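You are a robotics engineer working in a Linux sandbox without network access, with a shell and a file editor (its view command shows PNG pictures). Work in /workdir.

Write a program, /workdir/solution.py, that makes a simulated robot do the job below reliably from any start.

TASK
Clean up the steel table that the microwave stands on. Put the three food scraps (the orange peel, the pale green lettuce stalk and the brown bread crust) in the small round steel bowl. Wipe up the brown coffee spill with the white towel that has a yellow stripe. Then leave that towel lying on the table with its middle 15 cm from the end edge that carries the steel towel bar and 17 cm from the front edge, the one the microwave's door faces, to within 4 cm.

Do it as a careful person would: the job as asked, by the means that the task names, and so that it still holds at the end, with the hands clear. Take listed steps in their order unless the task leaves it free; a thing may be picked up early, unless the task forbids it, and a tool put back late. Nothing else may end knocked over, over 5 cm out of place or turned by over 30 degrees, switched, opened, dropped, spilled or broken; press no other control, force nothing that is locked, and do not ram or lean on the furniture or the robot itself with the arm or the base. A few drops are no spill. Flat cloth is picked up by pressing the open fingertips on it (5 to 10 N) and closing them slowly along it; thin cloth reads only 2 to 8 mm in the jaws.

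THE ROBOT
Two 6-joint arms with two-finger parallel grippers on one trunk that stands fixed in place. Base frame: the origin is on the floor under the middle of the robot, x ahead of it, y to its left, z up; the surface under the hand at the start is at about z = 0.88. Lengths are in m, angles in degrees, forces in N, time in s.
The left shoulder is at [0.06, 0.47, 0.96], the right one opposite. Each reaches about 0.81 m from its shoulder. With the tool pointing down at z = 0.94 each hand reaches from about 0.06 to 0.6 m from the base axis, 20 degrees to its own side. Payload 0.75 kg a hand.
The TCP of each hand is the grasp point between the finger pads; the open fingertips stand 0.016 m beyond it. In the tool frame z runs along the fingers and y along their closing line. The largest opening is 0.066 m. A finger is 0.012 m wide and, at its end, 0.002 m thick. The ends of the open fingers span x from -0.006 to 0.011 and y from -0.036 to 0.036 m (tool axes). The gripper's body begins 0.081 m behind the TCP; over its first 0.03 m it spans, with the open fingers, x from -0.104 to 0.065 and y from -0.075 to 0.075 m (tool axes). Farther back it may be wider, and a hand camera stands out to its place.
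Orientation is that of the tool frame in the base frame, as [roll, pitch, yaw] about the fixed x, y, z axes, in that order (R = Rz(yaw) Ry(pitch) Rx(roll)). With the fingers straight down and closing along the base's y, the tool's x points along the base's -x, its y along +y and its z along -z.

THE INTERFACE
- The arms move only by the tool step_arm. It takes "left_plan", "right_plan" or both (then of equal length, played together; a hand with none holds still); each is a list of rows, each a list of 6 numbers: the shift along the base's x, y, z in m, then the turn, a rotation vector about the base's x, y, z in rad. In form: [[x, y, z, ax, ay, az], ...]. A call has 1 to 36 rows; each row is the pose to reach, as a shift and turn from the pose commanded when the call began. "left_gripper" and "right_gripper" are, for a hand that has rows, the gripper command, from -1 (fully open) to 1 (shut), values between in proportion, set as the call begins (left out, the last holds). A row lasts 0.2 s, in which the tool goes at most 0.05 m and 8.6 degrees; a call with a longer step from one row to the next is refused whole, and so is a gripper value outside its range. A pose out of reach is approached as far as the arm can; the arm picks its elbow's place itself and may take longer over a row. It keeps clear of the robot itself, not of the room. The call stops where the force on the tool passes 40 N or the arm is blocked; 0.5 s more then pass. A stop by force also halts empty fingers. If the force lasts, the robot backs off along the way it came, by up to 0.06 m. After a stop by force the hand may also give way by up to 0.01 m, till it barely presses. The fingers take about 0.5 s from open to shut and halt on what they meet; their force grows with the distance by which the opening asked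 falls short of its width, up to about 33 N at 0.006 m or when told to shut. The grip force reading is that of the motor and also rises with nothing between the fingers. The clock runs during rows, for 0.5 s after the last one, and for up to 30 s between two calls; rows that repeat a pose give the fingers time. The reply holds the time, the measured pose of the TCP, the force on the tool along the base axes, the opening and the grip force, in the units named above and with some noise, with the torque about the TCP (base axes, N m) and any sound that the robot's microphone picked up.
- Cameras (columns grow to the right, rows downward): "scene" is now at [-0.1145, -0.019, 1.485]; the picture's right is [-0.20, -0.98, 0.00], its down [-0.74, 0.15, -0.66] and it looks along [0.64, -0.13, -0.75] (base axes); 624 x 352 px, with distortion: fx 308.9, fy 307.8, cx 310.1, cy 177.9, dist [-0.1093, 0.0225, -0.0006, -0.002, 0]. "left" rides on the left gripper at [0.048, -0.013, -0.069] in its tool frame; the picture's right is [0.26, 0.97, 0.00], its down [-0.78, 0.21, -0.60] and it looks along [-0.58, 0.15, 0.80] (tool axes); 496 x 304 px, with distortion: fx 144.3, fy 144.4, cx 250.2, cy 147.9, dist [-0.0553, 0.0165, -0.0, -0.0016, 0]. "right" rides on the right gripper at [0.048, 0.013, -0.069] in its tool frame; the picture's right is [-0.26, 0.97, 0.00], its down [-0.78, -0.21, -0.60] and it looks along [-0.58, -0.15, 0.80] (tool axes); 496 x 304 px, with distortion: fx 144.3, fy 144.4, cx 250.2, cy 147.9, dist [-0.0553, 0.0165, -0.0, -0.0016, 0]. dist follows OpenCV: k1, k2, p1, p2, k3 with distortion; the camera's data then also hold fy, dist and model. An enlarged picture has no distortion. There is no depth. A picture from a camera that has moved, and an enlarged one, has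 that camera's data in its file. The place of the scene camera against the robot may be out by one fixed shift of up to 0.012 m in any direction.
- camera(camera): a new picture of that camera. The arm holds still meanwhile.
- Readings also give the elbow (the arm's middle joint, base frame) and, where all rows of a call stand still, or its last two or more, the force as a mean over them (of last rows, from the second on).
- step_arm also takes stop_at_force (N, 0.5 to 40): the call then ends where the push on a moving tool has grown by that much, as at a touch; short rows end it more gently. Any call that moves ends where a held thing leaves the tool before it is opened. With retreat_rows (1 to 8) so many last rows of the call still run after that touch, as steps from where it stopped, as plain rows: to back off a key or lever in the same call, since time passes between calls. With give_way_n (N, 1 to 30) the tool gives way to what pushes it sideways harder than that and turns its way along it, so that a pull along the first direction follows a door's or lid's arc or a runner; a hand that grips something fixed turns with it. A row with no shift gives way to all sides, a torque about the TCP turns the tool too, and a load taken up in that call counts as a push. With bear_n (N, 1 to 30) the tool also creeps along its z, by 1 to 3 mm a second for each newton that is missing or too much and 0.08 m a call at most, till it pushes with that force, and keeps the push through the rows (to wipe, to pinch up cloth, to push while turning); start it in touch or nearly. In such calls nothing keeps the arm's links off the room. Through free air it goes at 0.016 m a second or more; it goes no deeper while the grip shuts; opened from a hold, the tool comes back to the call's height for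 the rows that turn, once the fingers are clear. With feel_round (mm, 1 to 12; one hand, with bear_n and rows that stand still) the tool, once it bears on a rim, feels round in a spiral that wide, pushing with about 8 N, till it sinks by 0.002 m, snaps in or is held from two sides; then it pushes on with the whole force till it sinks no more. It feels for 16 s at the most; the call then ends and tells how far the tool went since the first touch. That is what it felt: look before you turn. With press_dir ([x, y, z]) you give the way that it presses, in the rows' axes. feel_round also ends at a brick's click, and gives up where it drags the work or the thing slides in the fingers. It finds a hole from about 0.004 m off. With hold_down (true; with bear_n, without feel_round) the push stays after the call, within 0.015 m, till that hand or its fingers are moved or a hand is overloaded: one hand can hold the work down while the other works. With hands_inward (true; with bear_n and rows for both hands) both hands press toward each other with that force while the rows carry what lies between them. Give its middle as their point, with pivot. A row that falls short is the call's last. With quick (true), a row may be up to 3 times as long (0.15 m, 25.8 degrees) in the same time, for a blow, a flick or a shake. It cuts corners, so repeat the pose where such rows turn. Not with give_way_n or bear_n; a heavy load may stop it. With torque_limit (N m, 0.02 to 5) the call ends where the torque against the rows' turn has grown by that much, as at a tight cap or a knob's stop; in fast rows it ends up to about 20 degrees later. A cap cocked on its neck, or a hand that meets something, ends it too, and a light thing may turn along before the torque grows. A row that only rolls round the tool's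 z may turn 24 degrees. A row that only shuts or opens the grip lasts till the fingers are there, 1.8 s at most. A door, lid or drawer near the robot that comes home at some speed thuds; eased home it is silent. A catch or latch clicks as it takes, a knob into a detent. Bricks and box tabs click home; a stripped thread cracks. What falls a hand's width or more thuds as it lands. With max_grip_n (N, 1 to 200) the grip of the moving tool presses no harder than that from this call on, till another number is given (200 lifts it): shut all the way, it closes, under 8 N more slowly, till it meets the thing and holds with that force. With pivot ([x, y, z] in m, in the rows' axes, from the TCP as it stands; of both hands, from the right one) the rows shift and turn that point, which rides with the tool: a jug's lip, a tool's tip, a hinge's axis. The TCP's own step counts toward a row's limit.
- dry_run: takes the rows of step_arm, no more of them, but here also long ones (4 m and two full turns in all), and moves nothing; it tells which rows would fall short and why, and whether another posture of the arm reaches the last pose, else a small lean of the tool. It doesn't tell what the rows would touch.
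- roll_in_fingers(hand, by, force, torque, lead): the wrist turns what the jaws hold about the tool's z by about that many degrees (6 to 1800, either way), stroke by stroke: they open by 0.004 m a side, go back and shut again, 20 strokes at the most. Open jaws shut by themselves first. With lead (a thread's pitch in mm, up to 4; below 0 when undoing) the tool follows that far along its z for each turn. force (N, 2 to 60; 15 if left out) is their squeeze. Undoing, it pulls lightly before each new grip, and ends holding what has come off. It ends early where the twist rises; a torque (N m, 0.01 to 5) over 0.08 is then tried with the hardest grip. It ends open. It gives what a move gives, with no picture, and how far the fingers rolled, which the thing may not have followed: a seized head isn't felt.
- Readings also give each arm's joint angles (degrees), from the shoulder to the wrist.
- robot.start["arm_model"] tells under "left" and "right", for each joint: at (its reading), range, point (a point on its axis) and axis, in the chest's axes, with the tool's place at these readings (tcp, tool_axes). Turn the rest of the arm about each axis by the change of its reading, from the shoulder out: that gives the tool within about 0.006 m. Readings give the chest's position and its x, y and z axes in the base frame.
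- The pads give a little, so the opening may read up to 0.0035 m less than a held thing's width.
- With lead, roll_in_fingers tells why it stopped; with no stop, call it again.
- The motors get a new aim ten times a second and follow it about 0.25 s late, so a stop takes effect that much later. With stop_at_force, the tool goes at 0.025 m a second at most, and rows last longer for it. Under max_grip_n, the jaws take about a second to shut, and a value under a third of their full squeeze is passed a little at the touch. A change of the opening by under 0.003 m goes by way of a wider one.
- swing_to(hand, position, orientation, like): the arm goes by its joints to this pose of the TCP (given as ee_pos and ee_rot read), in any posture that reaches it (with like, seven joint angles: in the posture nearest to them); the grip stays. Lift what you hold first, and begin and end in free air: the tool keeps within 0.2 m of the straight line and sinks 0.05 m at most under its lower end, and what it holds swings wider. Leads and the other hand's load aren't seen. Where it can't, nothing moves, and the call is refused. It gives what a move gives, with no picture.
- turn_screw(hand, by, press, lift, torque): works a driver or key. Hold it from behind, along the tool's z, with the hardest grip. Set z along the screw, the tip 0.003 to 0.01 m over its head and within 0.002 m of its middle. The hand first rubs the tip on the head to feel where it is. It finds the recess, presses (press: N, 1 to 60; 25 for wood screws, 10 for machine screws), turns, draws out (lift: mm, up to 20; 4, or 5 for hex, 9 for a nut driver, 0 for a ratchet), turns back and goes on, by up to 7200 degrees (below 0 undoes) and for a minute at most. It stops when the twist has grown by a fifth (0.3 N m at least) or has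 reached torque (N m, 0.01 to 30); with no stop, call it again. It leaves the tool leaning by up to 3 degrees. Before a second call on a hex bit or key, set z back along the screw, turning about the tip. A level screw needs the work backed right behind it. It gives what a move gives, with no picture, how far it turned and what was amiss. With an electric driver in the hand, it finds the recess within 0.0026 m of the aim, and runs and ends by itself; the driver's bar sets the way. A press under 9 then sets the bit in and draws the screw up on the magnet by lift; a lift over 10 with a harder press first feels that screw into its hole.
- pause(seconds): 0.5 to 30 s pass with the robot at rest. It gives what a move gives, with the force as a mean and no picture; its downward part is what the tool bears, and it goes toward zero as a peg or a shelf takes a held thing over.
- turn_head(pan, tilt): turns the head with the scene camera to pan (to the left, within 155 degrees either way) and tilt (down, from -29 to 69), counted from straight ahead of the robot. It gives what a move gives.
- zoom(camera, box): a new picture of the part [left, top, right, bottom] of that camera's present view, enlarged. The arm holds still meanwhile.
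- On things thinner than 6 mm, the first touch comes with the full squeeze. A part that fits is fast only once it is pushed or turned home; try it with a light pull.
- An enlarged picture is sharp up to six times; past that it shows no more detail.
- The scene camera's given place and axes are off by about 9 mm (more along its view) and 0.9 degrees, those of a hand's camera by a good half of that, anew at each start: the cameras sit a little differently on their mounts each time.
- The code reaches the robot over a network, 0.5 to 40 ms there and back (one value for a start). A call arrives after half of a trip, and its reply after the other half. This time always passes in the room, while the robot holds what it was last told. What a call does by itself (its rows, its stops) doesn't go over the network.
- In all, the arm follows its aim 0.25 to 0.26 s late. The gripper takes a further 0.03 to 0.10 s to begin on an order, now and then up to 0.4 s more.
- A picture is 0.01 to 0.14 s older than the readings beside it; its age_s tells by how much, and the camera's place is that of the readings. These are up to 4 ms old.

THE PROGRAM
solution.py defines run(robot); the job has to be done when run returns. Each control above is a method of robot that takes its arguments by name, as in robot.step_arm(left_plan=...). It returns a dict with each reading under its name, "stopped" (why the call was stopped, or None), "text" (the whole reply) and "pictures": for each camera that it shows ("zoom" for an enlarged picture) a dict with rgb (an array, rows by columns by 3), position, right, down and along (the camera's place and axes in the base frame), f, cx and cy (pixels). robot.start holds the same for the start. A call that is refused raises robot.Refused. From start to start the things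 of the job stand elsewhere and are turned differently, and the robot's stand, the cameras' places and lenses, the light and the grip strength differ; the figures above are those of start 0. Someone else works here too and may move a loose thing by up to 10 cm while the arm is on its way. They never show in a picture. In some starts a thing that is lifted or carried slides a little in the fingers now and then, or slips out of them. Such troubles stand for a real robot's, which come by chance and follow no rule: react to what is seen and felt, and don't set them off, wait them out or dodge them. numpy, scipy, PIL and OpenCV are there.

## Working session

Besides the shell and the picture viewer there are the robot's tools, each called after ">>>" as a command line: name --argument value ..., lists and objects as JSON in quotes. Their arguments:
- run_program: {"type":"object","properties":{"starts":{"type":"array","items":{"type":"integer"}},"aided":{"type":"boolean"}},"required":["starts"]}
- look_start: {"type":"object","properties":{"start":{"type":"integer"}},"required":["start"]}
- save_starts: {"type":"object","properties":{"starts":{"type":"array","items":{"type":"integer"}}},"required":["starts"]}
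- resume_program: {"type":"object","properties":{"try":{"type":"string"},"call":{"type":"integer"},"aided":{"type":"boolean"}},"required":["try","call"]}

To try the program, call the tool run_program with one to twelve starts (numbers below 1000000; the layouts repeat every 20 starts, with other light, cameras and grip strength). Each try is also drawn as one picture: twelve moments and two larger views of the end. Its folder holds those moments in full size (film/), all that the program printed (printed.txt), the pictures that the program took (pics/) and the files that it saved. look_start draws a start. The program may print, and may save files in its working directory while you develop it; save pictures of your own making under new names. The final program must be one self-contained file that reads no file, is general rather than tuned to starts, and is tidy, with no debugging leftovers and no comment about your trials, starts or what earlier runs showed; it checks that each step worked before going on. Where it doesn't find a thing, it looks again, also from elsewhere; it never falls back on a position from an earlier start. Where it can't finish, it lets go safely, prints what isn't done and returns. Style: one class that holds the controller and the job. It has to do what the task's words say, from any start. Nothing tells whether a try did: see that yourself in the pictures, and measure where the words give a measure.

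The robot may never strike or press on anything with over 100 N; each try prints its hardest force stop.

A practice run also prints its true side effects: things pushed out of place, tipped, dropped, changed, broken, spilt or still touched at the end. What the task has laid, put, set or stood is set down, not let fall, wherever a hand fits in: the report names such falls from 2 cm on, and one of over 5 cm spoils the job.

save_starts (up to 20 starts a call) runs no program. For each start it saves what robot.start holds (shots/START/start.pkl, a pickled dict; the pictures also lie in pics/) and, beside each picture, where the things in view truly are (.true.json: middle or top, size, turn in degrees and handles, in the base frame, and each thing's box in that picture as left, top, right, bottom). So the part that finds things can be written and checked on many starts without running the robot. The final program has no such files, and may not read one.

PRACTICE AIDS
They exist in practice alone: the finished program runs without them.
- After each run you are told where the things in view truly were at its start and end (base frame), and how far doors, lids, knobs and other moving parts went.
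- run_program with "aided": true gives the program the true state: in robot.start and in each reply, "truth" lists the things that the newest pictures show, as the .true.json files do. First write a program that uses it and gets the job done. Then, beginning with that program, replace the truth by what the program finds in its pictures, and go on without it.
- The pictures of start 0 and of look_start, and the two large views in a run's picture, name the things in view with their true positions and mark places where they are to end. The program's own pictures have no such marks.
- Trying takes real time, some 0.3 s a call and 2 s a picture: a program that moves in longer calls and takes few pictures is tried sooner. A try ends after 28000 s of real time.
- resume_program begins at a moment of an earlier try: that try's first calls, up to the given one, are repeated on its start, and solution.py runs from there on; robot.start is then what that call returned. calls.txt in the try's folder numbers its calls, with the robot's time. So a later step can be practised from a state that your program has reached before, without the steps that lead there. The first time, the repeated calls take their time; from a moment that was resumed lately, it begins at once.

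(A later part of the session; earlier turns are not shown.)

```bash
cd /workdir; grep -n "^choose_scrap" runs/043_start777/log.txt | cut -c1-170; n=$(grep -n "^choose_scrap" runs/043_start777/log.txt | sed -n 4p | cut -d: -f1); sed -n "$n,+40p" runs/043_start777/log.txt | grep -v truth | cut -c1-250 | head -32
```

```text
45:choose_scrap [] -> [{'xy': [0.5175, -0.0516], 'turn': 9.7645, 'size': [0.0524, 0.0371], 'whole': True}, 'left', True] 
132:choose_scrap [] -> [{'xy': [0.5247, -0.1349], 'turn': 29.728, 'size': [0.06, 0.0272], 'whole': True}, 'right', False] 
208:choose_scrap [] -> [{'xy': [0.4762, -0.0709], 'turn': 105.451, 'size': [0.0627, 0.0261], 'whole': True}, 'left', True] 
276:choose_scrap [] -> [{'xy': [0.717, -0.1566], 'turn': 139.5061, 'size': [0.0418, 0.0377], 'whole': True}, 'right', False] 
346:choose_scrap [] -> [{'xy': [0.4819, -0.067], 'turn': 22.315, 'size': [0.0407, 0.0382], 'whole': True}, 'left', True] 
choose_scrap [] -> [{'xy': [0.717, -0.1566], 'turn': 139.5061, 'size': [0.0418, 0.0377], 'whole': True}, 'right', False] 
switch_to ['right'] -> [0.0162, -0.0007] 
  #111 t173.9 r n2 d[0. 0. 0.] {'right_gripper': -1.0} [0.1482, -0.6987, 1.1715] [-176.1, -2.8, 113.3] F [2.0, -4.5, 4.2] w 0.0655 0.0  
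  #112 t181.6 r n35 d[ 534.  530. -205.]  [0.6817, -0.1717, 0.9549] [-178.1, 49.5, -164.6] F [-17.2, -10.7, -0.3] w 0.0655 0.1  
travel ['right', [0.6828, -0.1711, 0.9635, 14.5061, 52.0], {'xy': [0.7332, -0.1573], 'turn': 139.5061, 'size': [0.0418, 0.0377], 'whole': True}] -> None 
  #113 camera {'camera': 'right'}
calibrate ['right', 'pic', [0.688, -0.1707, 0.9625, 14.1799, 52.2565]] -> None {'left': [[-0.9, 1.6, -0.2, -4.7], 1.86, [-2.1, -1.5, -5.4]], 'right': [[-0.5, -1.7, -2.7, 1.2], 1.87, [3.6, 5.1, 0.0]]}
  #114 zoom {'camera': 'right', 'box': [171, 0, 308, 91]}
   seen [([0.742, -0.159], [46, 43], 0)]
   seen [([0.741, -0.158], [44, 43], 1)]
check_scrap ['right', {'xy': [0.7409, -0.1578], 'turn': 139.2332, 'size': [0.0418, 0.0377], 'whole': True}] -> None [0.0277, -0.0057]
  #115 t183.9 r n5 d[ 34.  12. -28.]  [0.7136, -0.1543, 0.9286] [179.7, 49.9, -165.9] F [-20.3, -11.1, -0.1] w 0.0655 0.1  
  #116 camera {'camera': 'right'}
calibrate ['right', 'pic', [0.7217, -0.1573, 0.9364, 14.272, 52.7178]] -> None {'left': [[-0.9, 1.6, -0.2, -4.7], 1.86, [-2.1, -1.5, -5.4]], 'right': [[-0.4, -1.7, -2.6, 1.2], 1.87, [3.6, 5.1, 0.0]]}
  #117 zoom {'camera': 'right', 'box': [122, 0, 309, 107]}
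   seen [([0.741, -0.16], [48, 43], 1)]
   seen [([0.741, -0.16], [48, 40], 1)]
check_scrap ['right', {'xy': [0.7408, -0.16], 'turn': 140.9813, 'size': [0.0418, 0.0377], 'whole': True}] -> None [0.0277, -0.008]
  #118 t185.2 r n2 d[ 0. -8. -6.]  [0.7159, -0.1625, 0.9234] [-179.8, 49.3, -165.5] F [3.7, 3.1, 4.1] w 0.0655 0.1  
  #119 t186.7 r n5 d[1. 0. 0.] {'bear_n': 3} [0.7162, -0.1623, 0.9138] [-179.8, 49.5, -165.4] F [5.7, 3.7, 5.0] w 0.0655 0.0  
  #120 t188.4 r n5 d[ 0. -0.  0.] {'bear_n': 3} [0.7162, -0.1629, 0.8991] [-179.7, 49.0, -165.4] F [-6.8, -2.6, 3.6] w 0.0655 0.1  
  #121 t189.5 r n3 d[0. 0. 0.] {'bear_n': 3} [0.7168, -0.1627, 0.8949] [-179.9, 49.5, -165.4] F [4.4, 2.2, 5.2] w 0.0655 0.1  
  #122 t190.6 r n3 d[0. 0. 0.] {'bear_n': 3} [0.7176, -0.1626, 0.8907] [179.9, 49.8, -165.7] F [4.7, 2.3, 7.7] w 0.0655 0.1  
sink ['right', [0.7247, -0.1649, 0.8985, 14.2332, 52.0]] -> -0.0003 
  #123 t191.5 r n1 d[ 0.  0. 13.]  [0.7167, -0.1628, 0.8908] [179.7, 49.1, -165.8] F [-12.5, -6.7, 0.8] w 0.0655 0.1  
  #124 t194.2 r n6 d[0. 0. 0.] {'max_grip_n': 15, 'right_gripper': 1.0} [0.7167, -0.1633, 0.8909] [-179.9, 48.9, -165.2] F [-16.4, -7.7, -0.4] w 0.0403 13.9  
  #125 t195.3 r n3 d[ 7.  4. 67.]  [0.7239, -0.16, 0.9281] [179.3, 50.8, -165.8] F [-0.7, -0.8, -7.6] w 0.0403 14.5  
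  #126 t197.0 r n5 d[-46. -15.   9.]  [0.6807, -0.1746, 0.948] [-179.7, 47.8, -165.7] F [23.8, 13.1, -1.4] w 0.0403 14.4  
pick_up ['right', {'xy': [0.7408, -0.16], 'turn': 140.9813, 'size': [0.0418, 0.0377], 'whole': True}] -> None 
  #127 t201.2 r n17 d[-186.   71.   -5.]  [0.492, -0.1056, 0.9692] [173.7, 35.6, -76.8] F [-22.0, -12.2, -4.9] w 0.0403 14.0  
travel ['right', [0.5051, -0.1098, 0.9644, 105.0, 32.0]] -> None 
  #128 t202.5 r n4 d[ -7.  23. -32.]  [0.4851, -0.082, 0.9359] [177.7, 33.4, -72.7] F [-19.8, -12.8, -1.6] w 0.0403 13.7  
```

>>> run_program --starts '[717,737,757,797,718,738,758,711,706,703,712,715]' --aided true

```text
start 717: the program ran to its end; ended at 408 s after 251 calls; force stops 0; side effects: none; picture: runs/044_start717/film.png
truly, at the start (base frame, m): orange peel middle [0.523, -0.049, 0.887], turned -171.0 degrees; soup bowl middle [0.701, 0.106, 0.906], turned 138.0 degrees; lettuce stalk middle [0.528, -0.137, 0.888], turned 31.0 degrees; bread crust middle [0.721, -0.148, 0.889], turned -41.0 degrees; yellow-striped bar towel middle [0.425, -0.208, 0.884], its own corners [[0.415, -0.094, 0.881], [0.409, -0.098, 0.883], [0.414, -0.102, 0.884], [0.42, -0.104, 0.885]], 26% lying open; microwave time dial middle [0.76, -0.178, 1.037], turned to 0.0 degrees (shut 0.0, open 330.0)
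truly, at the end (base frame, m): orange peel middle [0.671, 0.095, 0.899], turned 137.0 degrees; soup bowl middle [0.691, 0.111, 0.906], turned 142.0 degrees; lettuce stalk middle [0.685, 0.124, 0.899], turned 138.0 degrees; bread crust middle [0.688, 0.126, 0.916], turned 60.0 degrees; yellow-striped bar towel middle [0.483, -0.21, 0.884], its own corners [[0.483, -0.096, 0.881], [0.477, -0.1, 0.883], [0.482, -0.104, 0.884], [0.49, -0.107, 0.886]], 27% lying open; microwave table top [0.833, -0.182, 0.88], turned -135.0 degrees
truly, parts that move: microwave time dial turns from 0 (shut) to 330 (open) degrees: 0 at the start, 0 to 0 on the way, 0 at the end; microwave start button slides from 0 (shut) to 2 (open) mm: -0 at the start, -0 to -0 on the way, -0 at the end; microwave stop button slides from 0 (shut) to 2 (open) mm: -0 at the start, -0 to -0 on the way, -0 at the end; microwave door turns from 0 (shut) to 100 (open) degrees: 0 at the start, 0 to 0 on the way, 0 at the end; microwave turntable turns from 0 (shut) to 90 (open) degrees: 0 at the start, 0 to 0 on the way, 0 at the end
Done: putting the scraps in the bowl.
Done: leaving the bowl in its place.
Done: wiping up the spill.
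Done: laying the towel in its place.
real 1028 sim 407.4 calls 251

start 737: the program ran to its end; ended at 404 s after 250 calls; force stops 0; side effects: scrap on the floor; scrap was dropped, not set down; bread crust was let fall 112 cm into its place; picture: runs/044_start737/film.png
truly, at the start (base frame, m): orange peel middle [0.523, -0.049, 0.887], turned -171.0 degrees; soup bowl middle [0.701, 0.106, 0.906], turned 138.0 degrees; lettuce stalk middle [0.528, -0.137, 0.888], turned 31.0 degrees; bread crust middle [0.721, -0.148, 0.889], turned -41.0 degrees; yellow-striped bar towel middle [0.425, -0.208, 0.884], its own corners [[0.415, -0.094, 0.881], [0.409, -0.098, 0.883], [0.414, -0.102, 0.884], [0.42, -0.104, 0.885]], 26% lying open
truly, at the end (base frame, m): orange peel middle [0.69, 0.109, 0.895], turned -116.0 degrees; soup bowl middle [0.699, 0.105, 0.906], turned 139.0 degrees; lettuce stalk middle [0.681, 0.117, 0.911], turned 155.0 degrees; bread crust middle [0.121, -0.663, 0.009], turned -154.0 degrees; yellow-striped bar towel middle [0.48, -0.213, 0.885], its own corners [[0.498, -0.103, 0.881], [0.492, -0.105, 0.883], [0.494, -0.111, 0.884], [0.492, -0.11, 0.885]], 27% lying open; microwave table top [0.833, -0.182, 0.88], turned -135.0 degrees
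truly, parts that move: microwave time dial turns from 0 (shut) to 330 (open) degrees: 0 at the start, 0 to 0 on the way, 0 at the end; microwave start button slides from 0 (shut) to 2 (open) mm: -0 at the start, -0 to -0 on the way, -0 at the end; microwave stop button slides from 0 (shut) to 2 (open) mm: -0 at the start, -0 to -0 on the way, -0 at the end; microwave door turns from 0 (shut) to 100 (open) degrees: 0 at the start, 0 to 0 on the way, 0 at the end; microwave turntable turns from 0 (shut) to 90 (open) degrees: 0 at the start, 0 to 0 on the way, 0 at the end
Looking again, because what the right hand held slipped out.
Not done: putting the scraps in the bowl, because the bowl or a scrap was not found.
Done: leaving the bowl in its place.
Done: wiping up the spill.
Done: laying the towel in its place.
real 1025 sim 403.5 calls 250

start 757: the program ran to its end; ended at 422 s after 262 calls; force stops 0; side effects: none; picture: runs/044_start757/film.png
truly, at the start (base frame, m): orange peel middle [0.523, -0.049, 0.887], turned -171.0 degrees; soup bowl middle [0.701, 0.106, 0.906], turned 138.0 degrees; lettuce stalk middle [0.528, -0.137, 0.888], turned 31.0 degrees; bread crust middle [0.721, -0.148, 0.889], turned -41.0 degrees; yellow-striped bar towel middle [0.425, -0.208, 0.884], its own corners [[0.415, -0.094, 0.881], [0.409, -0.098, 0.883], [0.414, -0.102, 0.884], [0.42, -0.104, 0.885]], 26% lying open
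truly, at the end (base frame, m): orange peel middle [0.691, 0.11, 0.894], turned -117.0 degrees; soup bowl middle [0.697, 0.107, 0.906], turned 137.0 degrees; lettuce stalk middle [0.687, 0.118, 0.909], turned 152.0 degrees; bread crust middle [0.713, 0.132, 0.912], turned 57.0 degrees; yellow-striped bar towel middle [0.481, -0.213, 0.884], its own corners [[0.469, -0.096, 0.881], [0.463, -0.101, 0.882], [0.468, -0.105, 0.884], [0.49, -0.119, 0.885]], 27% lying open; microwave table top [0.833, -0.182, 0.88], turned -135.0 degrees
truly, parts that move: microwave time dial turns from 0 (shut) to 330 (open) degrees: 0 at the start, 0 to 0 on the way, 0 at the end; microwave start button slides from 0 (shut) to 2 (open) mm: -0 at the start, -0 to -0 on the way, -0 at the end; microwave stop button slides from 0 (shut) to 2 (open) mm: -0 at the start, -0 to -0 on the way, -0 at the end; microwave door turns from 0 (shut) to 100 (open) degrees: 0 at the start, 0 to 0 on the way, 0 at the end; microwave turntable turns from 0 (shut) to 90 (open) degrees: 0 at the start, 0 to 0 on the way, 0 at the end
Done: putting the scraps in the bowl.
Done: leaving the bowl in its place.
Done: wiping up the spill.
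Done: laying the towel in its place.
real 1110 sim 421.6 calls 262

start 797: the program ran to its end; ended at 413 s after 241 calls; force stops 0; side effects: scrap on the floor; scrap was dropped, not set down; bread crust was let fall 115 cm into its place; picture: runs/044_start797/film.png
truly, at the start (base frame, m): orange peel middle [0.523, -0.049, 0.887], turned -171.0 degrees; soup bowl middle [0.701, 0.106, 0.906], turned 138.0 degrees; lettuce stalk middle [0.528, -0.137, 0.888], turned 31.0 degrees; bread crust middle [0.721, -0.148, 0.889], turned -41.0 degrees; yellow-striped bar towel middle [0.425, -0.208, 0.884], its own corners [[0.415, -0.094, 0.881], [0.409, -0.098, 0.883], [0.414, -0.102, 0.884], [0.42, -0.104, 0.885]], 26% lying open
truly, at the end (base frame, m): orange peel middle [0.687, 0.102, 0.896], turned 144.0 degrees; soup bowl middle [0.697, 0.108, 0.906], turned 137.0 degrees; lettuce stalk middle [0.698, 0.129, 0.904], turned 160.0 degrees; bread crust middle [0.119, -0.658, 0.009], turned -153.0 degrees; yellow-striped bar towel middle [0.484, -0.215, 0.884], its own corners [[0.483, -0.102, 0.881], [0.476, -0.106, 0.883], [0.482, -0.11, 0.884], [0.49, -0.111, 0.885]], 27% lying open; microwave table top [0.833, -0.182, 0.88], turned -135.0 degrees
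truly, parts that move: microwave time dial turns from 0 (shut) to 330 (open) degrees: 0 at the start, 0 to 0 on the way, 0 at the end; microwave start button slides from 0 (shut) to 2 (open) mm: -0 at the start, -0 to -0 on the way, -0 at the end; microwave stop button slides from 0 (shut) to 2 (open) mm: -0 at the start, -0 to -0 on the way, -0 at the end; microwave door turns from 0 (shut) to 100 (open) degrees: 0 at the start, 0 to 0 on the way, 0 at the end; microwave turntable turns from 0 (shut) to 90 (open) degrees: 0 at the start, 0 to 0 on the way, 0 at the end
Looking again, because what the right hand held slipped out.
Not done: putting the scraps in the bowl, because the bowl or a scrap was not found.
Done: leaving the bowl in its place.
Done: wiping up the spill.
Done: laying the towel in its place.
real 1064 sim 412.7 calls 241

start 718: the program ran to its end; ended at 714 s after 366 calls; force stops 0; side effects: scrap on the floor; picture: runs/044_start718/film.png
truly, at the start (base frame, m): orange peel middle [0.322, -0.192, 0.887], turned 24.0 degrees; soup bowl middle [0.4, 0.09, 0.906], turned 85.0 degrees; lettuce stalk middle [0.406, -0.179, 0.888], turned -43.0 degrees; bread crust middle [0.539, 0.063, 0.889], turned 55.0 degrees; yellow-striped bar towel middle [0.348, -0.297, 0.884], its own corners [[0.26, -0.223, 0.881], [0.259, -0.23, 0.883], [0.265, -0.23, 0.884], [0.271, -0.226, 0.885]], 26% lying open; oil bottle lid middle [0.43, 0.63, 1.083], turned -90.0 degrees; hot sauce bottle lid middle [0.5, 0.53, 1.083], turned -90.0 degrees; oil bottle middle [0.43, 0.63, 0.984], turned -90.0 degrees; hot sauce bottle middle [0.5, 0.53, 0.984], turned -90.0 degrees; microwave time dial middle [0.563, -0.038, 1.037], turned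 to 0.0 degrees (shut 0.0, open 330.0); microwave start button middle [0.572, -0.06, 0.929], slid to -0.0 (shut 0.0, open 0.002); microwave door middle [0.588, 0.206, 1.031], turned to 0.0 degrees (shut 0.0, open 100.0); dip cup middle [0.37, 0.8, 0.898], turned -90.0 degrees; microwave stop button middle [0.572, -0.016, 0.929], slid to -0.0 (shut 0.0, open 0.002)
truly, at the end (base frame, m): soup bowl middle [0.392, 0.087, 0.906], turned 94.0 degrees; lettuce stalk middle [0.388, 0.091, 0.895], turned 70.0 degrees; bread crust middle [0.404, 0.073, 0.908], turned 57.0 degrees; yellow-striped bar towel middle [0.396, -0.249, 0.885], its own corners [[0.32, -0.158, 0.881], [0.314, -0.179, 0.883], [0.319, -0.179, 0.884], [0.323, -0.179, 0.886]], 27% lying open; microwave table top [0.618, 0.01, 0.88], turned -90.0 degrees; oil bottle lid middle [0.43, 0.63, 1.083], turned -90.0 degrees; oil bottle middle [0.43, 0.63, 0.984], turned -90.0 degrees; dip cup middle [0.37, 0.8, 0.898], turned -90.0 degrees; hot sauce bottle lid middle [0.5, 0.53, 1.083], turned -90.0 degrees; dip cup middle [0.37, 0.9, 0.898], turned -90.0 degrees; hot sauce bottle middle [0.5, 0.53, 0.984], turned -90.0 degrees
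truly, parts that move: microwave time dial turns from 0 (shut) to 330 (open) degrees: 0 at the start, 0 to 0 on the way, 0 at the end; microwave start button slides from 0 (shut) to 2 (open) mm: -0 at the start, -0 to -0 on the way, -0 at the end; microwave door turns from 0 (shut) to 100 (open) degrees: 0 at the start, 0 to 0 on the way, 0 at the end; microwave stop button slides from 0 (shut) to 2 (open) mm: -0 at the start, -0 to -0 on the way, -0 at the end; microwave turntable turns from 0 (shut) to 90 (open) degrees: 0 at the start, 0 to 0 on the way, 0 at the end
Looking again, because a scrap is no longer where it was.
Looking again, because the scrap slipped out of the fingers.
Looking again, because a scrap is no longer where it was.
Looking again, because a scrap is no longer where it was.
Looking again, because a scrap is no longer where it was.
Looking again, because the fingers closed on nothing.
Looking again, because a scrap is no longer where it was.
Not done: putting the scraps in the bowl, because the bowl or a scrap was not found.
Done: leaving the bowl in its place.
Done: wiping up the spill.
Done: laying the towel in its place.
real 1571 sim 713.8 calls 366

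start 738: the program ran to its end; ended at 444 s after 264 calls; force stops 0; side effects: none; picture: runs/044_start738/film.png
truly, at the start (base frame, m): orange peel middle [0.322, -0.192, 0.887], turned 24.0 degrees; soup bowl middle [0.4, 0.09, 0.906], turned 85.0 degrees; lettuce stalk middle [0.406, -0.179, 0.888], turned -43.0 degrees; bread crust middle [0.539, 0.063, 0.889], turned 55.0 degrees; yellow-striped bar towel middle [0.348, -0.297, 0.884], its own corners [[0.26, -0.223, 0.881], [0.259, -0.23, 0.883], [0.265, -0.23, 0.884], [0.27, -0.226, 0.885]], 26% lying open; hot sauce bottle lid middle [0.5, 0.53, 1.083], turned -90.0 degrees; oil bottle lid middle [0.43, 0.63, 1.083], turned -90.0 degrees; hot sauce bottle middle [0.5, 0.53, 0.984], turned -90.0 degrees; oil bottle middle [0.43, 0.63, 0.984], turned -90.0 degrees; microwave door middle [0.588, 0.206, 1.031], turned to 0.0 degrees (shut 0.0, open 100.0); microwave time dial middle [0.563, -0.039, 1.037], turned to 0.0 degrees (shut 0.0, open 330.0); microwave start button middle [0.572, -0.061, 0.929], slid to -0.0 (shut 0.0, open 0.002); dip cup middle [0.37, 0.8, 0.898], turned -90.0 degrees; microwave stop button middle [0.572, -0.017, 0.929], slid to -0.0 (shut 0.0, open 0.002)
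truly, at the end (base frame, m): orange peel middle [0.418, 0.069, 0.908], turned 54.0 degrees; soup bowl middle [0.396, 0.09, 0.906], turned 86.0 degrees; lettuce stalk middle [0.396, 0.09, 0.895], turned 73.0 degrees; bread crust middle [0.376, 0.096, 0.909], turned 71.0 degrees; yellow-striped bar towel middle [0.402, -0.259, 0.885], its own corners [[0.311, -0.189, 0.881], [0.311, -0.196, 0.882], [0.329, -0.187, 0.884], [0.32, -0.197, 0.886]], 27% lying open; microwave table top [0.618, 0.01, 0.88], turned -90.0 degrees; oil bottle lid middle [0.43, 0.63, 1.083], turned -90.0 degrees; oil bottle middle [0.43, 0.63, 0.984], turned -90.0 degrees; dip cup middle [0.37, 0.8, 0.898], turned -90.0 degrees; hot sauce bottle lid middle [0.5, 0.53, 1.083], turned -90.0 degrees; dip cup middle [0.37, 0.9, 0.898], turned -90.0 degrees; hot sauce bottle middle [0.5, 0.53, 0.984], turned -90.0 degrees
truly, parts that move: microwave door turns from 0 (shut) to 100 (open) degrees: 0 at the start, 0 to 0 on the way, 0 at the end; microwave time dial turns from 0 (shut) to 330 (open) degrees: 0 at the start, 0 to 0 on the way, 0 at the end; microwave start button slides from 0 (shut) to 2 (open) mm: -0 at the start, -0 to -0 on the way, -0 at the end; microwave stop button slides from 0 (shut) to 2 (open) mm: -0 at the start, -0 to -0 on the way, -0 at the end; microwave turntable turns from 0 (shut) to 90 (open) degrees: 0 at the start, 0 to 0 on the way, 0 at the end
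Done: putting the scraps in the bowl.
Done: leaving the bowl in its place.
Done: wiping up the spill.
Done: laying the towel in its place.
real 1146 sim 444.4 calls 264

start 758: the program ran to its end; ended at 425 s after 244 calls; force stops 1, the hardest at 40 N; side effects: none; picture: runs/044_start758/film.png
truly, at the start (base frame, m): orange peel middle [0.322, -0.192, 0.887], turned 24.0 degrees; soup bowl middle [0.4, 0.09, 0.906], turned 85.0 degrees; lettuce stalk middle [0.406, -0.179, 0.888], turned -43.0 degrees; bread crust middle [0.539, 0.063, 0.889], turned 55.0 degrees; yellow-striped bar towel middle [0.348, -0.297, 0.884], its own corners [[0.26, -0.223, 0.881], [0.259, -0.23, 0.883], [0.265, -0.23, 0.884], [0.271, -0.226, 0.885]], 26% lying open; hot sauce bottle lid middle [0.5, 0.53, 1.083], turned -90.0 degrees; oil bottle lid middle [0.43, 0.63, 1.083], turned -90.0 degrees; hot sauce bottle middle [0.5, 0.53, 0.984], turned -90.0 degrees; oil bottle middle [0.43, 0.63, 0.984], turned -90.0 degrees; microwave door middle [0.588, 0.206, 1.031], turned to 0.0 degrees (shut 0.0, open 100.0); microwave time dial middle [0.563, -0.038, 1.037], turned to 0.0 degrees (shut 0.0, open 330.0); microwave start button middle [0.572, -0.06, 0.929], slid to -0.0 (shut 0.0, open 0.002); dip cup middle [0.37, 0.8, 0.898], turned -90.0 degrees; microwave stop button middle [0.572, -0.016, 0.929], slid to -0.0 (shut 0.0, open 0.002)
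truly, at the end (base frame, m): orange peel middle [0.402, 0.095, 0.894], turned 50.0 degrees; soup bowl middle [0.396, 0.093, 0.906], turned 89.0 degrees; lettuce stalk middle [0.404, 0.112, 0.909], turned 80.0 degrees; bread crust middle [0.388, 0.067, 0.911], turned -32.0 degrees; yellow-striped bar towel middle [0.403, -0.248, 0.887], its own corners [[0.324, -0.151, 0.881], [0.314, -0.204, 0.882], [0.325, -0.197, 0.885], [0.333, -0.193, 0.885]], 27% lying open; oil bottle lid middle [0.43, 0.63, 1.083], turned -90.0 degrees; oil bottle middle [0.43, 0.63, 0.984], turned -90.0 degrees; dip cup middle [0.37, 0.8, 0.898], turned -90.0 degrees; hot sauce bottle lid middle [0.5, 0.53, 1.083], turned -90.0 degrees; dip cup middle [0.37, 0.9, 0.898], turned -90.0 degrees; hot sauce bottle middle [0.5, 0.53, 0.984], turned -90.0 degrees
truly, parts that move: microwave door turns from 0 (shut) to 100 (open) degrees: 0 at the start, 0 to 0 on the way, 0 at the end; microwave time dial turns from 0 (shut) to 330 (open) degrees: 0 at the start, 0 to 0 on the way, 0 at the end; microwave start button slides from 0 (shut) to 2 (open) mm: -0 at the start, -0 to -0 on the way, -0 at the end; microwave stop button slides from 0 (shut) to 2 (open) mm: -0 at the start, -0 to -0 on the way, -0 at the end; microwave turntable turns from 0 (shut) to 90 (open) degrees: 0 at the start, 0 to 0 on the way, 0 at the end
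Done: putting the scraps in the bowl.
Done: leaving the bowl in its place.
Done: wiping up the spill.
Done: laying the towel in its place.
real 1061 sim 424.6 calls 244

start 711: the program ran to its end; ended at 474 s after 302 calls; force stops 0; side effects: none; picture: runs/044_start711/film.png
truly, at the start (base frame, m): orange peel middle [0.265, 0.458, 0.887], turned 117.0 degrees; soup bowl middle [0.345, 0.6, 0.906], turned -55.0 degrees; lettuce stalk middle [0.48, 0.421, 0.888], turned -69.0 degrees; bread crust middle [0.526, 0.568, 0.889], turned -102.0 degrees; yellow-striped bar towel middle [0.348, 0.303, 0.884], its own corners [[0.26, 0.377, 0.881], [0.259, 0.37, 0.883], [0.265, 0.37, 0.884], [0.271, 0.374, 0.885]], 26% lying open; microwave time dial middle [0.563, 0.561, 1.037], turned to 0.0 degrees (shut 0.0, open 330.0)
truly, at the end (base frame, m): orange peel middle [0.329, 0.596, 0.909], turned 20.0 degrees; soup bowl middle [0.352, 0.599, 0.906], turned -60.0 degrees; lettuce stalk middle [0.361, 0.615, 0.901], turned 29.0 degrees; bread crust middle [0.374, 0.584, 0.911], turned -106.0 degrees; yellow-striped bar towel middle [0.392, 0.348, 0.884], its own corners [[0.315, 0.435, 0.881], [0.31, 0.418, 0.883], [0.318, 0.423, 0.884], [0.323, 0.424, 0.886]], 27% lying open
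truly, parts that move: microwave time dial turns from 0 (shut) to 330 (open) degrees: 0 at the start, 0 to 0 on the way, 0 at the end; microwave start button slides from 0 (shut) to 2 (open) mm: -0 at the start, -0 to -0 on the way, -0 at the end; microwave stop button slides from 0 (shut) to 2 (open) mm: -0 at the start, -0 to -0 on the way, -0 at the end; microwave door turns from 0 (shut) to 100 (open) degrees: 0 at the start, 0 to 0 on the way, 0 at the end; microwave turntable turns from 0 (shut) to 90 (open) degrees: 0 at the start, 0 to 0 on the way, 0 at the end
Looking again, because a scrap is no longer where it was.
Looking again, because a scrap is no longer where it was.
Done: putting the scraps in the bowl.
Done: leaving the bowl in its place.
Done: wiping up the spill.
Done: laying the towel in its place.
real 1127 sim 473.5 calls 302

start 706: the program ran to its end; ended at 419 s after 251 calls; force stops 0; side effects: none; picture: runs/044_start706/film.png
truly, at the start (base frame, m): orange peel middle [0.267, -0.054, 0.887], turned -14.0 degrees; soup bowl middle [0.396, 0.18, 0.906], turned 167.0 degrees; lettuce stalk middle [0.427, -0.058, 0.888], turned 31.0 degrees; bread crust middle [0.503, 0.041, 0.889], turned 132.0 degrees; yellow-striped bar towel middle [0.348, -0.297, 0.884], its own corners [[0.26, -0.223, 0.881], [0.259, -0.23, 0.883], [0.265, -0.23, 0.884], [0.271, -0.226, 0.885]], 26% lying open; hot sauce bottle lid middle [0.5, 0.53, 1.083], turned -90.0 degrees; oil bottle lid middle [0.43, 0.63, 1.083], turned -90.0 degrees; hot sauce bottle middle [0.5, 0.53, 0.984], turned -90.0 degrees; oil bottle middle [0.43, 0.63, 0.984], turned -90.0 degrees; microwave time dial middle [0.563, -0.038, 1.037], turned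 to 0.0 degrees (shut 0.0, open 330.0); microwave door middle [0.588, 0.206, 1.031], turned to 0.0 degrees (shut 0.0, open 100.0); microwave start button middle [0.572, -0.06, 0.929], slid to -0.0 (shut 0.0, open 0.002); microwave stop button middle [0.572, -0.016, 0.929], slid to -0.0 (shut 0.0, open 0.002); dip cup middle [0.37, 0.8, 0.898], turned -90.0 degrees
truly, at the end (base frame, m): orange peel middle [0.383, 0.197, 0.899], turned -42.0 degrees; soup bowl middle [0.397, 0.18, 0.906], turned 167.0 degrees; lettuce stalk middle [0.411, 0.188, 0.909], turned -31.0 degrees; bread crust middle [0.399, 0.16, 0.91], turned -11.0 degrees; yellow-striped bar towel middle [0.398, -0.249, 0.884], its own corners [[0.316, -0.165, 0.881], [0.313, -0.179, 0.883], [0.32, -0.178, 0.884], [0.327, -0.177, 0.886]], 26% lying open; oil bottle lid middle [0.43, 0.63, 1.083], turned -90.0 degrees; oil bottle middle [0.43, 0.63, 0.984], turned -90.0 degrees; dip cup middle [0.37, 0.8, 0.898], turned -90.0 degrees; hot sauce bottle lid middle [0.5, 0.53, 1.083], turned -90.0 degrees; hot sauce bottle middle [0.5, 0.53, 0.984], turned -90.0 degrees
truly, parts that move: microwave time dial turns from 0 (shut) to 330 (open) degrees: 0 at the start, 0 to 0 on the way, 0 at the end; microwave door turns from 0 (shut) to 100 (open) degrees: 0 at the start, 0 to 0 on the way, 0 at the end; microwave start button slides from 0 (shut) to 2 (open) mm: -0 at the start, -0 to -0 on the way, -0 at the end; microwave stop button slides from 0 (shut) to 2 (open) mm: -0 at the start, -0 to -0 on the way, -0 at the end; microwave turntable turns from 0 (shut) to 90 (open) degrees: 0 at the start, 0 to 0 on the way, 0 at the end
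Done: putting the scraps in the bowl.
Done: leaving the bowl in its place.
Done: wiping up the spill.
Done: laying the towel in its place.
real 1021 sim 418.4 calls 251

start 703: the program ran to its end; ended at 318 s after 197 calls; force stops 0; side effects: none; picture: runs/044_start703/film.png
truly, at the start (base frame, m): orange peel middle [0.439, -0.126, 0.887], turned -43.0 degrees; soup bowl middle [0.573, -0.065, 0.906], turned 69.0 degrees; lettuce stalk middle [0.534, -0.252, 0.888], turned -2.0 degrees; bread crust middle [0.692, -0.272, 0.889], turned 61.0 degrees; yellow-striped bar towel middle [0.39, -0.314, 0.884], its own corners [[0.38, -0.2, 0.881], [0.374, -0.204, 0.883], [0.379, -0.208, 0.884], [0.385, -0.21, 0.885]], 26% lying open; microwave time dial middle [0.724, -0.284, 1.037], turned to 0.0 degrees (shut 0.0, open 330.0); microwave start button middle [0.715, -0.305, 0.929], slid to -0.0 (shut 0.0, open 0.002)
truly, at the end (base frame, m): orange peel middle [0.554, -0.072, 0.908], turned 34.0 degrees; soup bowl middle [0.572, -0.064, 0.906], turned 69.0 degrees; lettuce stalk middle [0.563, -0.046, 0.899], turned 28.0 degrees; bread crust middle [0.59, -0.086, 0.916], turned 97.0 degrees; yellow-striped bar towel middle [0.457, -0.321, 0.884], its own corners [[0.46, -0.208, 0.881], [0.453, -0.211, 0.883], [0.457, -0.215, 0.884], [0.476, -0.224, 0.886]], 27% lying open
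truly, parts that move: microwave time dial turns from 0 (shut) to 330 (open) degrees: 0 at the start, 0 to 0 on the way, 0 at the end; microwave start button slides from 0 (shut) to 2 (open) mm: -0 at the start, -0 to -0 on the way, -0 at the end; microwave stop button slides from 0 (shut) to 2 (open) mm: -0 at the start, -0 to -0 on the way, -0 at the end; microwave door turns from 0 (shut) to 100 (open) degrees: 0 at the start, 0 to 0 on the way, 0 at the end; microwave turntable turns from 0 (shut) to 90 (open) degrees: 0 at the start, 0 to 0 on the way, 0 at the end
Done: putting the scraps in the bowl.
Done: leaving the bowl in its place.
Done: wiping up the spill.
Done: laying the towel in its place.
real 870 sim 318.2 calls 197

start 712: the program ran to its end; ended at 338 s after 215 calls; force stops 0; side effects: none; picture: runs/044_start712/film.png
truly, at the start (base frame, m): orange peel middle [0.319, -0.197, 0.887], turned -8.0 degrees; soup bowl middle [0.467, 0.045, 0.906], turned 169.0 degrees; lettuce stalk middle [0.402, -0.209, 0.888], turned -24.0 degrees; bread crust middle [0.56, -0.131, 0.889], turned 134.0 degrees; yellow-striped bar towel middle [0.398, -0.347, 0.884], its own corners [[0.31, -0.273, 0.881], [0.309, -0.28, 0.883], [0.315, -0.28, 0.884], [0.32, -0.276, 0.885]], 26% lying open; oil bottle lid middle [0.48, 0.58, 1.083], turned -90.0 degrees; hot sauce bottle lid middle [0.55, 0.48, 1.083], turned -90.0 degrees; oil bottle middle [0.48, 0.58, 0.984], turned -90.0 degrees; hot sauce bottle middle [0.55, 0.48, 0.984], turned -90.0 degrees; dip cup middle [0.42, 0.75, 0.898], turned -90.0 degrees; microwave time dial middle [0.613, -0.089, 1.037], turned to 0.0 degrees (shut 0.0, open 330.0); microwave door middle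 [0.638, 0.156, 1.031], turned to 0.0 degrees (shut 0.0, open 100.0); microwave start button middle [0.622, -0.111, 0.929], slid to -0.0 (shut 0.0, open 0.002); dip cup middle [0.42, 0.85, 0.898], turned -90.0 degrees
truly, at the end (base frame, m): orange peel middle [0.471, 0.033, 0.894], turned 49.0 degrees; soup bowl middle [0.468, 0.039, 0.906], turned 168.0 degrees; lettuce stalk middle [0.461, 0.026, 0.909], turned 53.0 degrees; bread crust middle [0.491, 0.058, 0.912], turned 140.0 degrees; yellow-striped bar towel middle [0.45, -0.305, 0.884], its own corners [[0.379, -0.216, 0.881], [0.377, -0.222, 0.882], [0.384, -0.221, 0.884], [0.392, -0.222, 0.886]], 27% lying open; oil bottle lid middle [0.48, 0.58, 1.083], turned -90.0 degrees; dip cup middle [0.42, 0.75, 0.898], turned -90.0 degrees; oil bottle middle [0.48, 0.58, 0.984], turned -90.0 degrees; dip cup middle [0.42, 0.85, 0.898], turned -90.0 degrees
truly, parts that move: microwave time dial turns from 0 (shut) to 330 (open) degrees: 0 at the start, 0 to 0 on the way, 0 at the end; microwave door turns from 0 (shut) to 100 (open) degrees: 0 at the start, 0 to 0 on the way, 0 at the end; microwave start button slides from 0 (shut) to 2 (open) mm: -0 at the start, -0 to -0 on the way, -0 at the end; microwave stop button slides from 0 (shut) to 2 (open) mm: -0 at the start, -0 to -0 on the way, -0 at the end; microwave turntable turns from 0 (shut) to 90 (open) degrees: 0 at the start, 0 to 0 on the way, 0 at the end
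Done: putting the scraps in the bowl.
Done: leaving the bowl in its place.
Done: wiping up the spill.
Done: laying the towel in its place.
real 915 sim 338.2 calls 215

start 715: the program ran to its end; ended at 347 s after 208 calls; force stops 0; side effects: orange peel was let fall 2 cm into its place; picture: runs/044_start715/film.png
truly, at the start (base frame, m): orange peel middle [0.461, -0.085, 0.887], turned -104.0 degrees; soup bowl middle [0.6, 0.012, 0.906], turned -61.0 degrees; lettuce stalk middle [0.616, -0.17, 0.888], turned -140.0 degrees; bread crust middle [0.667, -0.339, 0.889], turned -122.0 degrees; yellow-striped bar towel middle [0.39, -0.244, 0.884], its own corners [[0.38, -0.129, 0.881], [0.374, -0.133, 0.883], [0.379, -0.138, 0.884], [0.385, -0.139, 0.885]], 26% lying open; microwave time dial middle [0.724, -0.213, 1.037], turned to 0.0 degrees (shut 0.0, open 330.0); microwave start button middle [0.715, -0.235, 0.929], slid to -0.0 (shut 0.0, open 0.002); microwave stop button middle [0.746, -0.204, 0.929], slid to -0.0 (shut 0.0, open 0.002)
truly, at the end (base frame, m): orange peel middle [0.619, 0.015, 0.901], turned -137.0 degrees; soup bowl middle [0.596, 0.003, 0.906], turned -59.0 degrees; lettuce stalk middle [0.59, 0.005, 0.919], turned -121.0 degrees; bread crust middle [0.58, -0.012, 0.9], turned -48.0 degrees; yellow-striped bar towel middle [0.449, -0.252, 0.884], its own corners [[0.438, -0.14, 0.881], [0.432, -0.144, 0.882], [0.437, -0.148, 0.884], [0.44, -0.146, 0.885]], 29% lying open
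truly, parts that move: microwave time dial turns from 0 (shut) to 330 (open) degrees: 0 at the start, 0 to 0 on the way, 0 at the end; microwave start button slides from 0 (shut) to 2 (open) mm: -0 at the start, -0 to -0 on the way, -0 at the end; microwave stop button slides from 0 (shut) to 2 (open) mm: -0 at the start, -0 to -0 on the way, -0 at the end; microwave door turns from 0 (shut) to 100 (open) degrees: 0 at the start, 0 to 0 on the way, 0 at the end; microwave turntable turns from 0 (shut) to 90 (open) degrees: 0 at the start, 0 to 0 on the way, 0 at the end
Looking again, because a scrap is no longer where it was.
Done: putting the scraps in the bowl.
Done: leaving the bowl in its place.
Done: wiping up the spill.
Done: laying the towel in its place.
real 987 sim 346.6 calls 208
```

```bash
cd /workdir; for r in 737 797; do n=$(grep -n "slipped out" runs/044_start$r/log.txt | head -1 | cut -d: -f1); echo "== $r line $n"; sed -n "$((n-16)),$((n+9))p" runs/044_start$r/log.txt | grep -v "truth\|calibrate" | cut -c1-270; done
```

```text
== 737 line 313
  #117 t178.3 r n4 d[0. 0. 0.] {'bear_n': 3} [0.7207, -0.1602, 0.8931] [179.3, 50.3, -164.3] F [6.1, 2.6, 5.4] w 0.0655 0.1  
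  #118 t179.5 r n3 d[0. 0. 0.] {'bear_n': 3} [0.7216, -0.1597, 0.8906] [179.3, 50.8, -164.2] F [4.9, 3.5, 8.6] w 0.0655 0.2  
sink ['right', [0.727, -0.1608, 0.8985, 15.8778, 52.0]] -> -0.0004 
  #119 t180.3 r n1 d[ 0.  0. 17.]  [0.7204, -0.1604, 0.8906] [179.6, 50.1, -164.0] F [-8.2, -3.2, -2.2] w 0.0655 0.1  
  #120 t182.4 r n6 d[0. 0. 0.] {'max_grip_n': 15, 'right_gripper': 1.0} [0.7199, -0.1613, 0.8906] [179.5, 49.8, -163.9] F [-2.2, -1.2, 1.0] w 0.052 12.9  
  #121 t183.1 r n1 d[ 0.  0. 11.]  [0.719, -0.1621, 0.8907] [179.5, 48.9, -164.0] F [-7.4, -3.6, -4.1] w 0.052 12.3  
  #122 t184.8 r n6 d[0. 0. 0.] {'max_grip_n': 15, 'right_gripper': 1.0} [0.7189, -0.1623, 0.8911] [179.5, 48.8, -164.0] F [-8.1, -4.4, -3.5] w 0.052 12.5  
  #123 t186.1 r n3 d[ 7.  4. 68.]  [0.7283, -0.1591, 0.9415] [179.1, 51.6, -164.6] F [-2.6, -2.0, -7.6] w 0.052 12.5  
  #124 t187.7 r n5 d[-46. -14.  -4.]  [0.6832, -0.1722, 0.9473] [-179.7, 47.9, -163.8] F [25.8, 14.0, -0.6] w 0.052 12.5  
pick_up ['right', {'xy': [0.743, -0.1555], 'turn': 138.911, 'size': [0.0418, 0.0371], 'whole': True}] -> None 
  #125 t191.8 r n17 d[-195.   76.   -6.]  [0.4881, -0.0961, 0.9685] [173.8, 27.5, -76.3] F [-22.9, -14.9, -6.5] w 0.052 13.0  
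travel ['right', [0.498, -0.1, 0.9641, 105.0, 24.0]] -> None 
  #126 t193.3 r n4 d[-11.  13. -41.]  [0.4771, -0.0831, 0.9268] [176.2, 24.3, -73.7] F [4.3, 2.4, 3.5] w 0.052 12.8  
  #127 t194.8 r n5 d[3. 2. 0.] {'bear_n': 3} [0.48, -0.0812, 0.9167] [176.6, 24.2, -73.7] F [1.8, -0.1, 5.3] w 0.052 12.1  
  #128 t196.3 r n5 d[0. 0. 0.] {'bear_n': 3} [0.4803, -0.0811, 0.9098] [176.9, 24.2, -73.7] F [4.0, 2.6, 6.8] w 0.052 12.5  
  #129 t197.6 r n3 d[0. 0. 0.] {'bear_n': 3} [0.4796, -0.0815, 0.9065] [176.5, 24.1, -73.8] F [-12.8, -9.0, -3.2] w 0.0393 12.5 STOP stopped in row 3 (right hand): the held thing left the tool; the commanded  
sink TROUBLE what the right hand held slipped out
set_down TROUBLE what the right hand held slipped out
  #130 t198.7 r n3 d[ 5.  3. 45.]  [0.4851, -0.0786, 0.9336] [178.8, 24.6, -72.8] F [-1.7, -0.6, -7.3] w 0.0393 12.4  
free_hand ['right'] -> None 
  #131 t206.1 r n34 d[-341. -619.  209.]  [0.1478, -0.6976, 1.1712] [-175.8, -3.2, 113.6] F [3.2, -5.2, 5.5] w 0.0393 11.8  
  #132 zoom {'camera': 'scene', 'box': [228, 160, 447, 323]}
  #133 zoom {'camera': 'scene', 'box': [157, 134, 337, 242]}
  #134 zoom {'camera': 'scene', 'box': [148, 123, 472, 343]}
== 797 line 322
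sink ['right', [0.7253, -0.1535, 0.8985, 13.9437, 52.0]] -> 0.0019 
  #126 t197.1 r n1 d[0. 0. 1.]  [0.7219, -0.1606, 0.8917] [179.6, 50.5, -167.1] F [1.2, 1.5, 3.2] w 0.0656 0.1  
  #127 t199.5 r n6 d[0. 0. 0.] {'max_grip_n': 15, 'right_gripper': 1.0} [0.7213, -0.1609, 0.8906] [179.8, 50.3, -166.7] F [-15.6, -8.1, 0.8] w 0.0528 13.9  
  #128 t200.3 r n1 d[ 0.  0. 10.]  [0.7202, -0.1616, 0.8909] [-179.9, 49.6, -166.6] F [-1.6, -0.1, -0.8] w 0.0528 13.4  
  #129 t202.1 r n6 d[0. 0. 0.] {'max_grip_n': 15, 'right_gripper': 1.0} [0.7203, -0.1616, 0.8908] [-179.9, 49.6, -166.5] F [13.8, 9.2, 1.9] w 0.0528 13.3  
  #130 t203.2 r n3 d[ 6.  4. 68.]  [0.7279, -0.1566, 0.932] [178.5, 51.6, -167.7] F [-0.4, 0.0, -8.3] w 0.0528 13.8  
  #131 t204.8 r n5 d[-45. -15.   5.]  [0.6862, -0.1735, 0.948] [-179.0, 47.9, -166.5] F [25.7, 14.0, -0.9] w 0.0528 13.9  
pick_up ['right', {'xy': [0.7415, -0.1487], 'turn': 138.9015, 'size': [0.042, 0.0381], 'whole': True}] -> None 
  #132 t209.0 r n17 d[-198.   76.   -7.]  [0.4865, -0.0977, 0.9675] [173.2, 27.3, -77.2] F [-21.2, -13.6, -5.7] w 0.0527 13.5  
travel ['right', [0.4943, -0.0964, 0.9641, 105.0, 24.0]] -> None 
  #133 t210.3 r n4 d[ -8.  15. -36.]  [0.4782, -0.0822, 0.9314] [176.4, 24.4, -74.2] F [7.1, 5.3, 4.6] w 0.0527 13.6  
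  #134 t211.9 r n5 d[2. 0. 0.] {'bear_n': 3} [0.4795, -0.0814, 0.9208] [176.9, 24.4, -74.1] F [4.7, 2.5, 5.8] w 0.0527 13.6  
  #135 t213.4 r n5 d[ 1. -0.  0.] {'bear_n': 3} [0.4808, -0.0817, 0.9107] [177.1, 24.4, -74.0] F [5.9, 2.8, 7.8] w 0.0527 13.3  
  #136 t214.6 r n3 d[0. 0. 0.] {'bear_n': 3} [0.4809, -0.0816, 0.9103] [177.2, 24.4, -74.1] F [4.4, 2.1, 6.7] w 0.0527 13.4  
  #137 t215.7 r n3 d[0. 0. 0.] {'bear_n': 3} [0.4808, -0.0818, 0.9099] [177.1, 24.4, -74.1] F [-3.8, -4.6, 5.5] w 0.0527 13.2  
  #138 t217.2 r n3 d[0. 0. 0.] {'bear_n': 3} [0.4808, -0.082, 0.9021] [176.9, 24.4, -74.2] F [-2.5, -1.6, -1.7] w 0.0394 11.7 STOP stopped in row 3 (right hand): the held thing left the tool; the commanded  
sink TROUBLE what the right hand held slipped out
set_down TROUBLE what the right hand held slipped out
  #139 t218.4 r n3 d[ 5.  3. 50.]  [0.4864, -0.0788, 0.9334] [178.1, 24.7, -73.8] F [-1.5, -0.4, -9.1] w 0.039 13.8  
free_hand ['right'] -> None 
  #140 t225.8 r n34 d[-345. -619.  209.]  [0.1454, -0.6973, 1.1703] [-175.9, -3.6, 113.0] F [2.4, -2.6, 1.5] w 0.039 13.4  
  #141 zoom {'camera': 'scene', 'box': [212, 158, 423, 314]}
  #142 zoom {'camera': 'scene', 'box': [141, 134, 318, 240]}
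  #143 zoom {'camera': 'scene', 'box': [132, 123, 447, 333]}
```

```bash
cd /workdir; n=$(grep -n "slipped out" runs/044_start718/log.txt | head -1 | cut -d: -f1); sed -n "$((n-32)),$((n+8))p" runs/044_start718/log.txt | grep -v "calibrate" | cut -c1-230
```

```text
      truth [('orange', [0.322, -0.192, 0.887], 24.0), ('soup b', [0.4, 0.091, 0.906], 85.0), ('lettuc', [0.404, 0.103, 0.899], 72.0), ('bread ', [0.539, 0.063, 0.889], 55.0), ('yellow', [0.348, -0.297, 0.884], None)]
   seen [([0.312, -0.193], [50, 36], 1)]
   seen [([0.309, -0.195], [57, 39], 1)]
check_scrap ['left', {'xy': [0.3122, -0.193], 'turn': 24.5024, 'size': [0.0504, 0.0354], 'whole': True}] -> None [-0.0186, -0.0011]
  #66 t119.8 l n5 d[ -4. -46. -63.]  [0.2956, -0.1596, 0.9693] [180.0, 50.2, 114.9] F [1.0, -4.3, 6.4] w 0.0659 0.0  
travel ['left', [0.2949, -0.1551, 0.9639, -65.4976, 48.0], {'xy': [0.3122, -0.193], 'turn': 24.5024, 'size': [0.0504, 0.0354], 'whole': True}] -> None 
  #67 camera {'camera': 'left'}
      truth [('orange', [0.322, -0.192, 0.887], 24.0), ('soup b', [0.4, 0.091, 0.906], 85.0), ('lettuc', [0.404, 0.103, 0.899], 72.0), ('bread ', [0.539, 0.063, 0.889], 55.0), ('yellow', [0.348, -0.297, 0.884], None)]
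  #68 zoom {'camera': 'left', 'box': [190, 0, 328, 92]}
      truth [('orange', [0.322, -0.192, 0.887], 24.0), ('soup b', [0.4, 0.091, 0.906], 85.0), ('lettuc', [0.404, 0.103, 0.899], 72.0), ('bread ', [0.539, 0.063, 0.889], 55.0), ('yellow', [0.348, -0.297, 0.884], None)]
   seen [([0.311, -0.192], [50, 39], 1)]
   seen [([0.462, -0.268], [31, 19], 1)]
check_scrap ['left', {'xy': [0.3107, -0.1923], 'turn': 25.5107, 'size': [0.0504, 0.0354], 'whole': True}] -> None [-0.0201, -0.0004]
  #69 t121.8 l n5 d[ 12. -38. -18.]  [0.3074, -0.1938, 0.9427] [-179.6, 51.6, 115.8] F [-8.0, 26.0, -2.1] w 0.0659 0.0  
  #70 camera {'camera': 'left'}
      truth [('orange', [0.322, -0.192, 0.887], 24.0), ('soup b', [0.4, 0.091, 0.906], 85.0), ('lettuc', [0.404, 0.103, 0.899], 72.0), ('bread ', [0.539, 0.063, 0.889], 55.0), ('yellow', [0.348, -0.297, 0.884], None)]
  #71 zoom {'camera': 'left', 'box': [155, 0, 396, 99]}
      truth [('orange', [0.322, -0.192, 0.887], 24.0), ('soup b', [0.4, 0.091, 0.906], 85.0), ('lettuc', [0.404, 0.103, 0.899], 72.0), ('bread ', [0.539, 0.063, 0.889], 55.0), ('yellow', [0.348, -0.297, 0.884], None)]
   seen [([0.311, -0.192], [48, 37], 1), ([0.336, -0.338], [47, 22], 1)]
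   seen [([0.31, -0.193], [49, 40], 1)]
check_scrap ['left', {'xy': [0.3108, -0.1924], 'turn': 25.5595, 'size': [0.0504, 0.0354], 'whole': True}] -> None [-0.02, -0.0005]
  #72 t123.6 l n5 d[-1.  2.  0.] {'bear_n': 3} [0.3069, -0.1947, 0.9349] [-179.5, 52.1, 116.0] F [2.2, -5.8, 6.0] w 0.0659 0.0  
  #73 t125.1 l n5 d[-1.  2.  0.] {'bear_n': 3} [0.306, -0.1923, 0.9232] [-179.6, 52.1, 115.9] F [2.1, -6.5, 5.2] w 0.0659 0.0  
  #74 t126.6 l n5 d[-1.  0.  0.] {'bear_n': 3} [0.3052, -0.1922, 0.9092] [-179.5, 52.1, 116.0] F [2.3, -5.2, 5.8] w 0.0659 0.0  
  #75 t127.7 l n3 d[0. 0. 0.] {'bear_n': 3} [0.3051, -0.1931, 0.9053] [-179.2, 52.6, 116.3] F [2.0, -9.4, 10.5] w 0.0658 0.0  
sink ['left', [0.3073, -0.185, 0.8989, -64.4893, 48.0]] -> -0.0002 
  #76 t128.4 l n1 d[ 0.  0. 21.]  [0.3045, -0.1912, 0.9054] [-179.1, 51.2, 116.5] F [-3.5, 9.0, -3.7] w 0.0659 0.1  
  #77 t131.2 l n6 d[0. 0. 0.] {'max_grip_n': 15, 'left_gripper': 1.0} [0.3027, -0.1914, 0.9056] [-179.9, 51.0, 115.4] F [0.3, 3.3, -0.5] w 0.0479 13.9  
  #78 t132.3 l n3 d[ 3. -8. 63.]  [0.3056, -0.2003, 0.9449] [-179.6, 53.1, 115.6] F [-1.1, 2.4, -8.6] w 0.0479 13.8  
  #79 t133.8 l n5 d[-17.  45.   8.]  [0.2915, -0.1581, 0.9667] [-180.0, 49.6, 115.7] F [8.1, -24.4, -1.4] w 0.0491 0.9  
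pick_up TROUBLE the scrap slipped out of the fingers
free_hand ['left'] -> None 
  #80 t141.6 l n36 d[-33. 794. 177.]  [0.2597, 0.6399, 1.1707] [176.7, 3.4, -139.8] F [8.8, 7.2, 9.2] w 0.0479 12.7  
  #81 t143.3 l n6 d[-114.   79.    0.]  [0.1457, 0.7189, 1.1708] [177.3, 4.1, -108.7] F [3.4, 6.5, 3.2] w 0.0479 13.1  
  #82 zoom {'camera': 'scene', 'box': [278, 153, 458, 272]}
      truth [('orange', [0.154, 0.707, 1.152], 159.0), ('soup b', [0.4, 0.091, 0.906], 85.0), ('lettuc', [0.404, 0.103, 0.899], 72.0), ('bread ', [0.539, 0.063, 0.889], 55.0), ('yellow', [0.348, -0.297, 0.884], None), ('oil bo', [
  #83 zoom {'camera': 'scene', 'box': [133, 167, 322, 283]}
      truth [('orange', [0.154, 0.707, 1.152], 159.0), ('soup b', [0.4, 0.091, 0.906], 85.0), ('lettuc', [0.404, 0.103, 0.899], 72.0), ('bread ', [0.539, 0.063, 0.889], 55.0), ('yellow', [0.348, -0.297, 0.884], None), ('oil bo', [
  #84 zoom {'camera': 'scene', 'box': [116, 144, 480, 287]}
```

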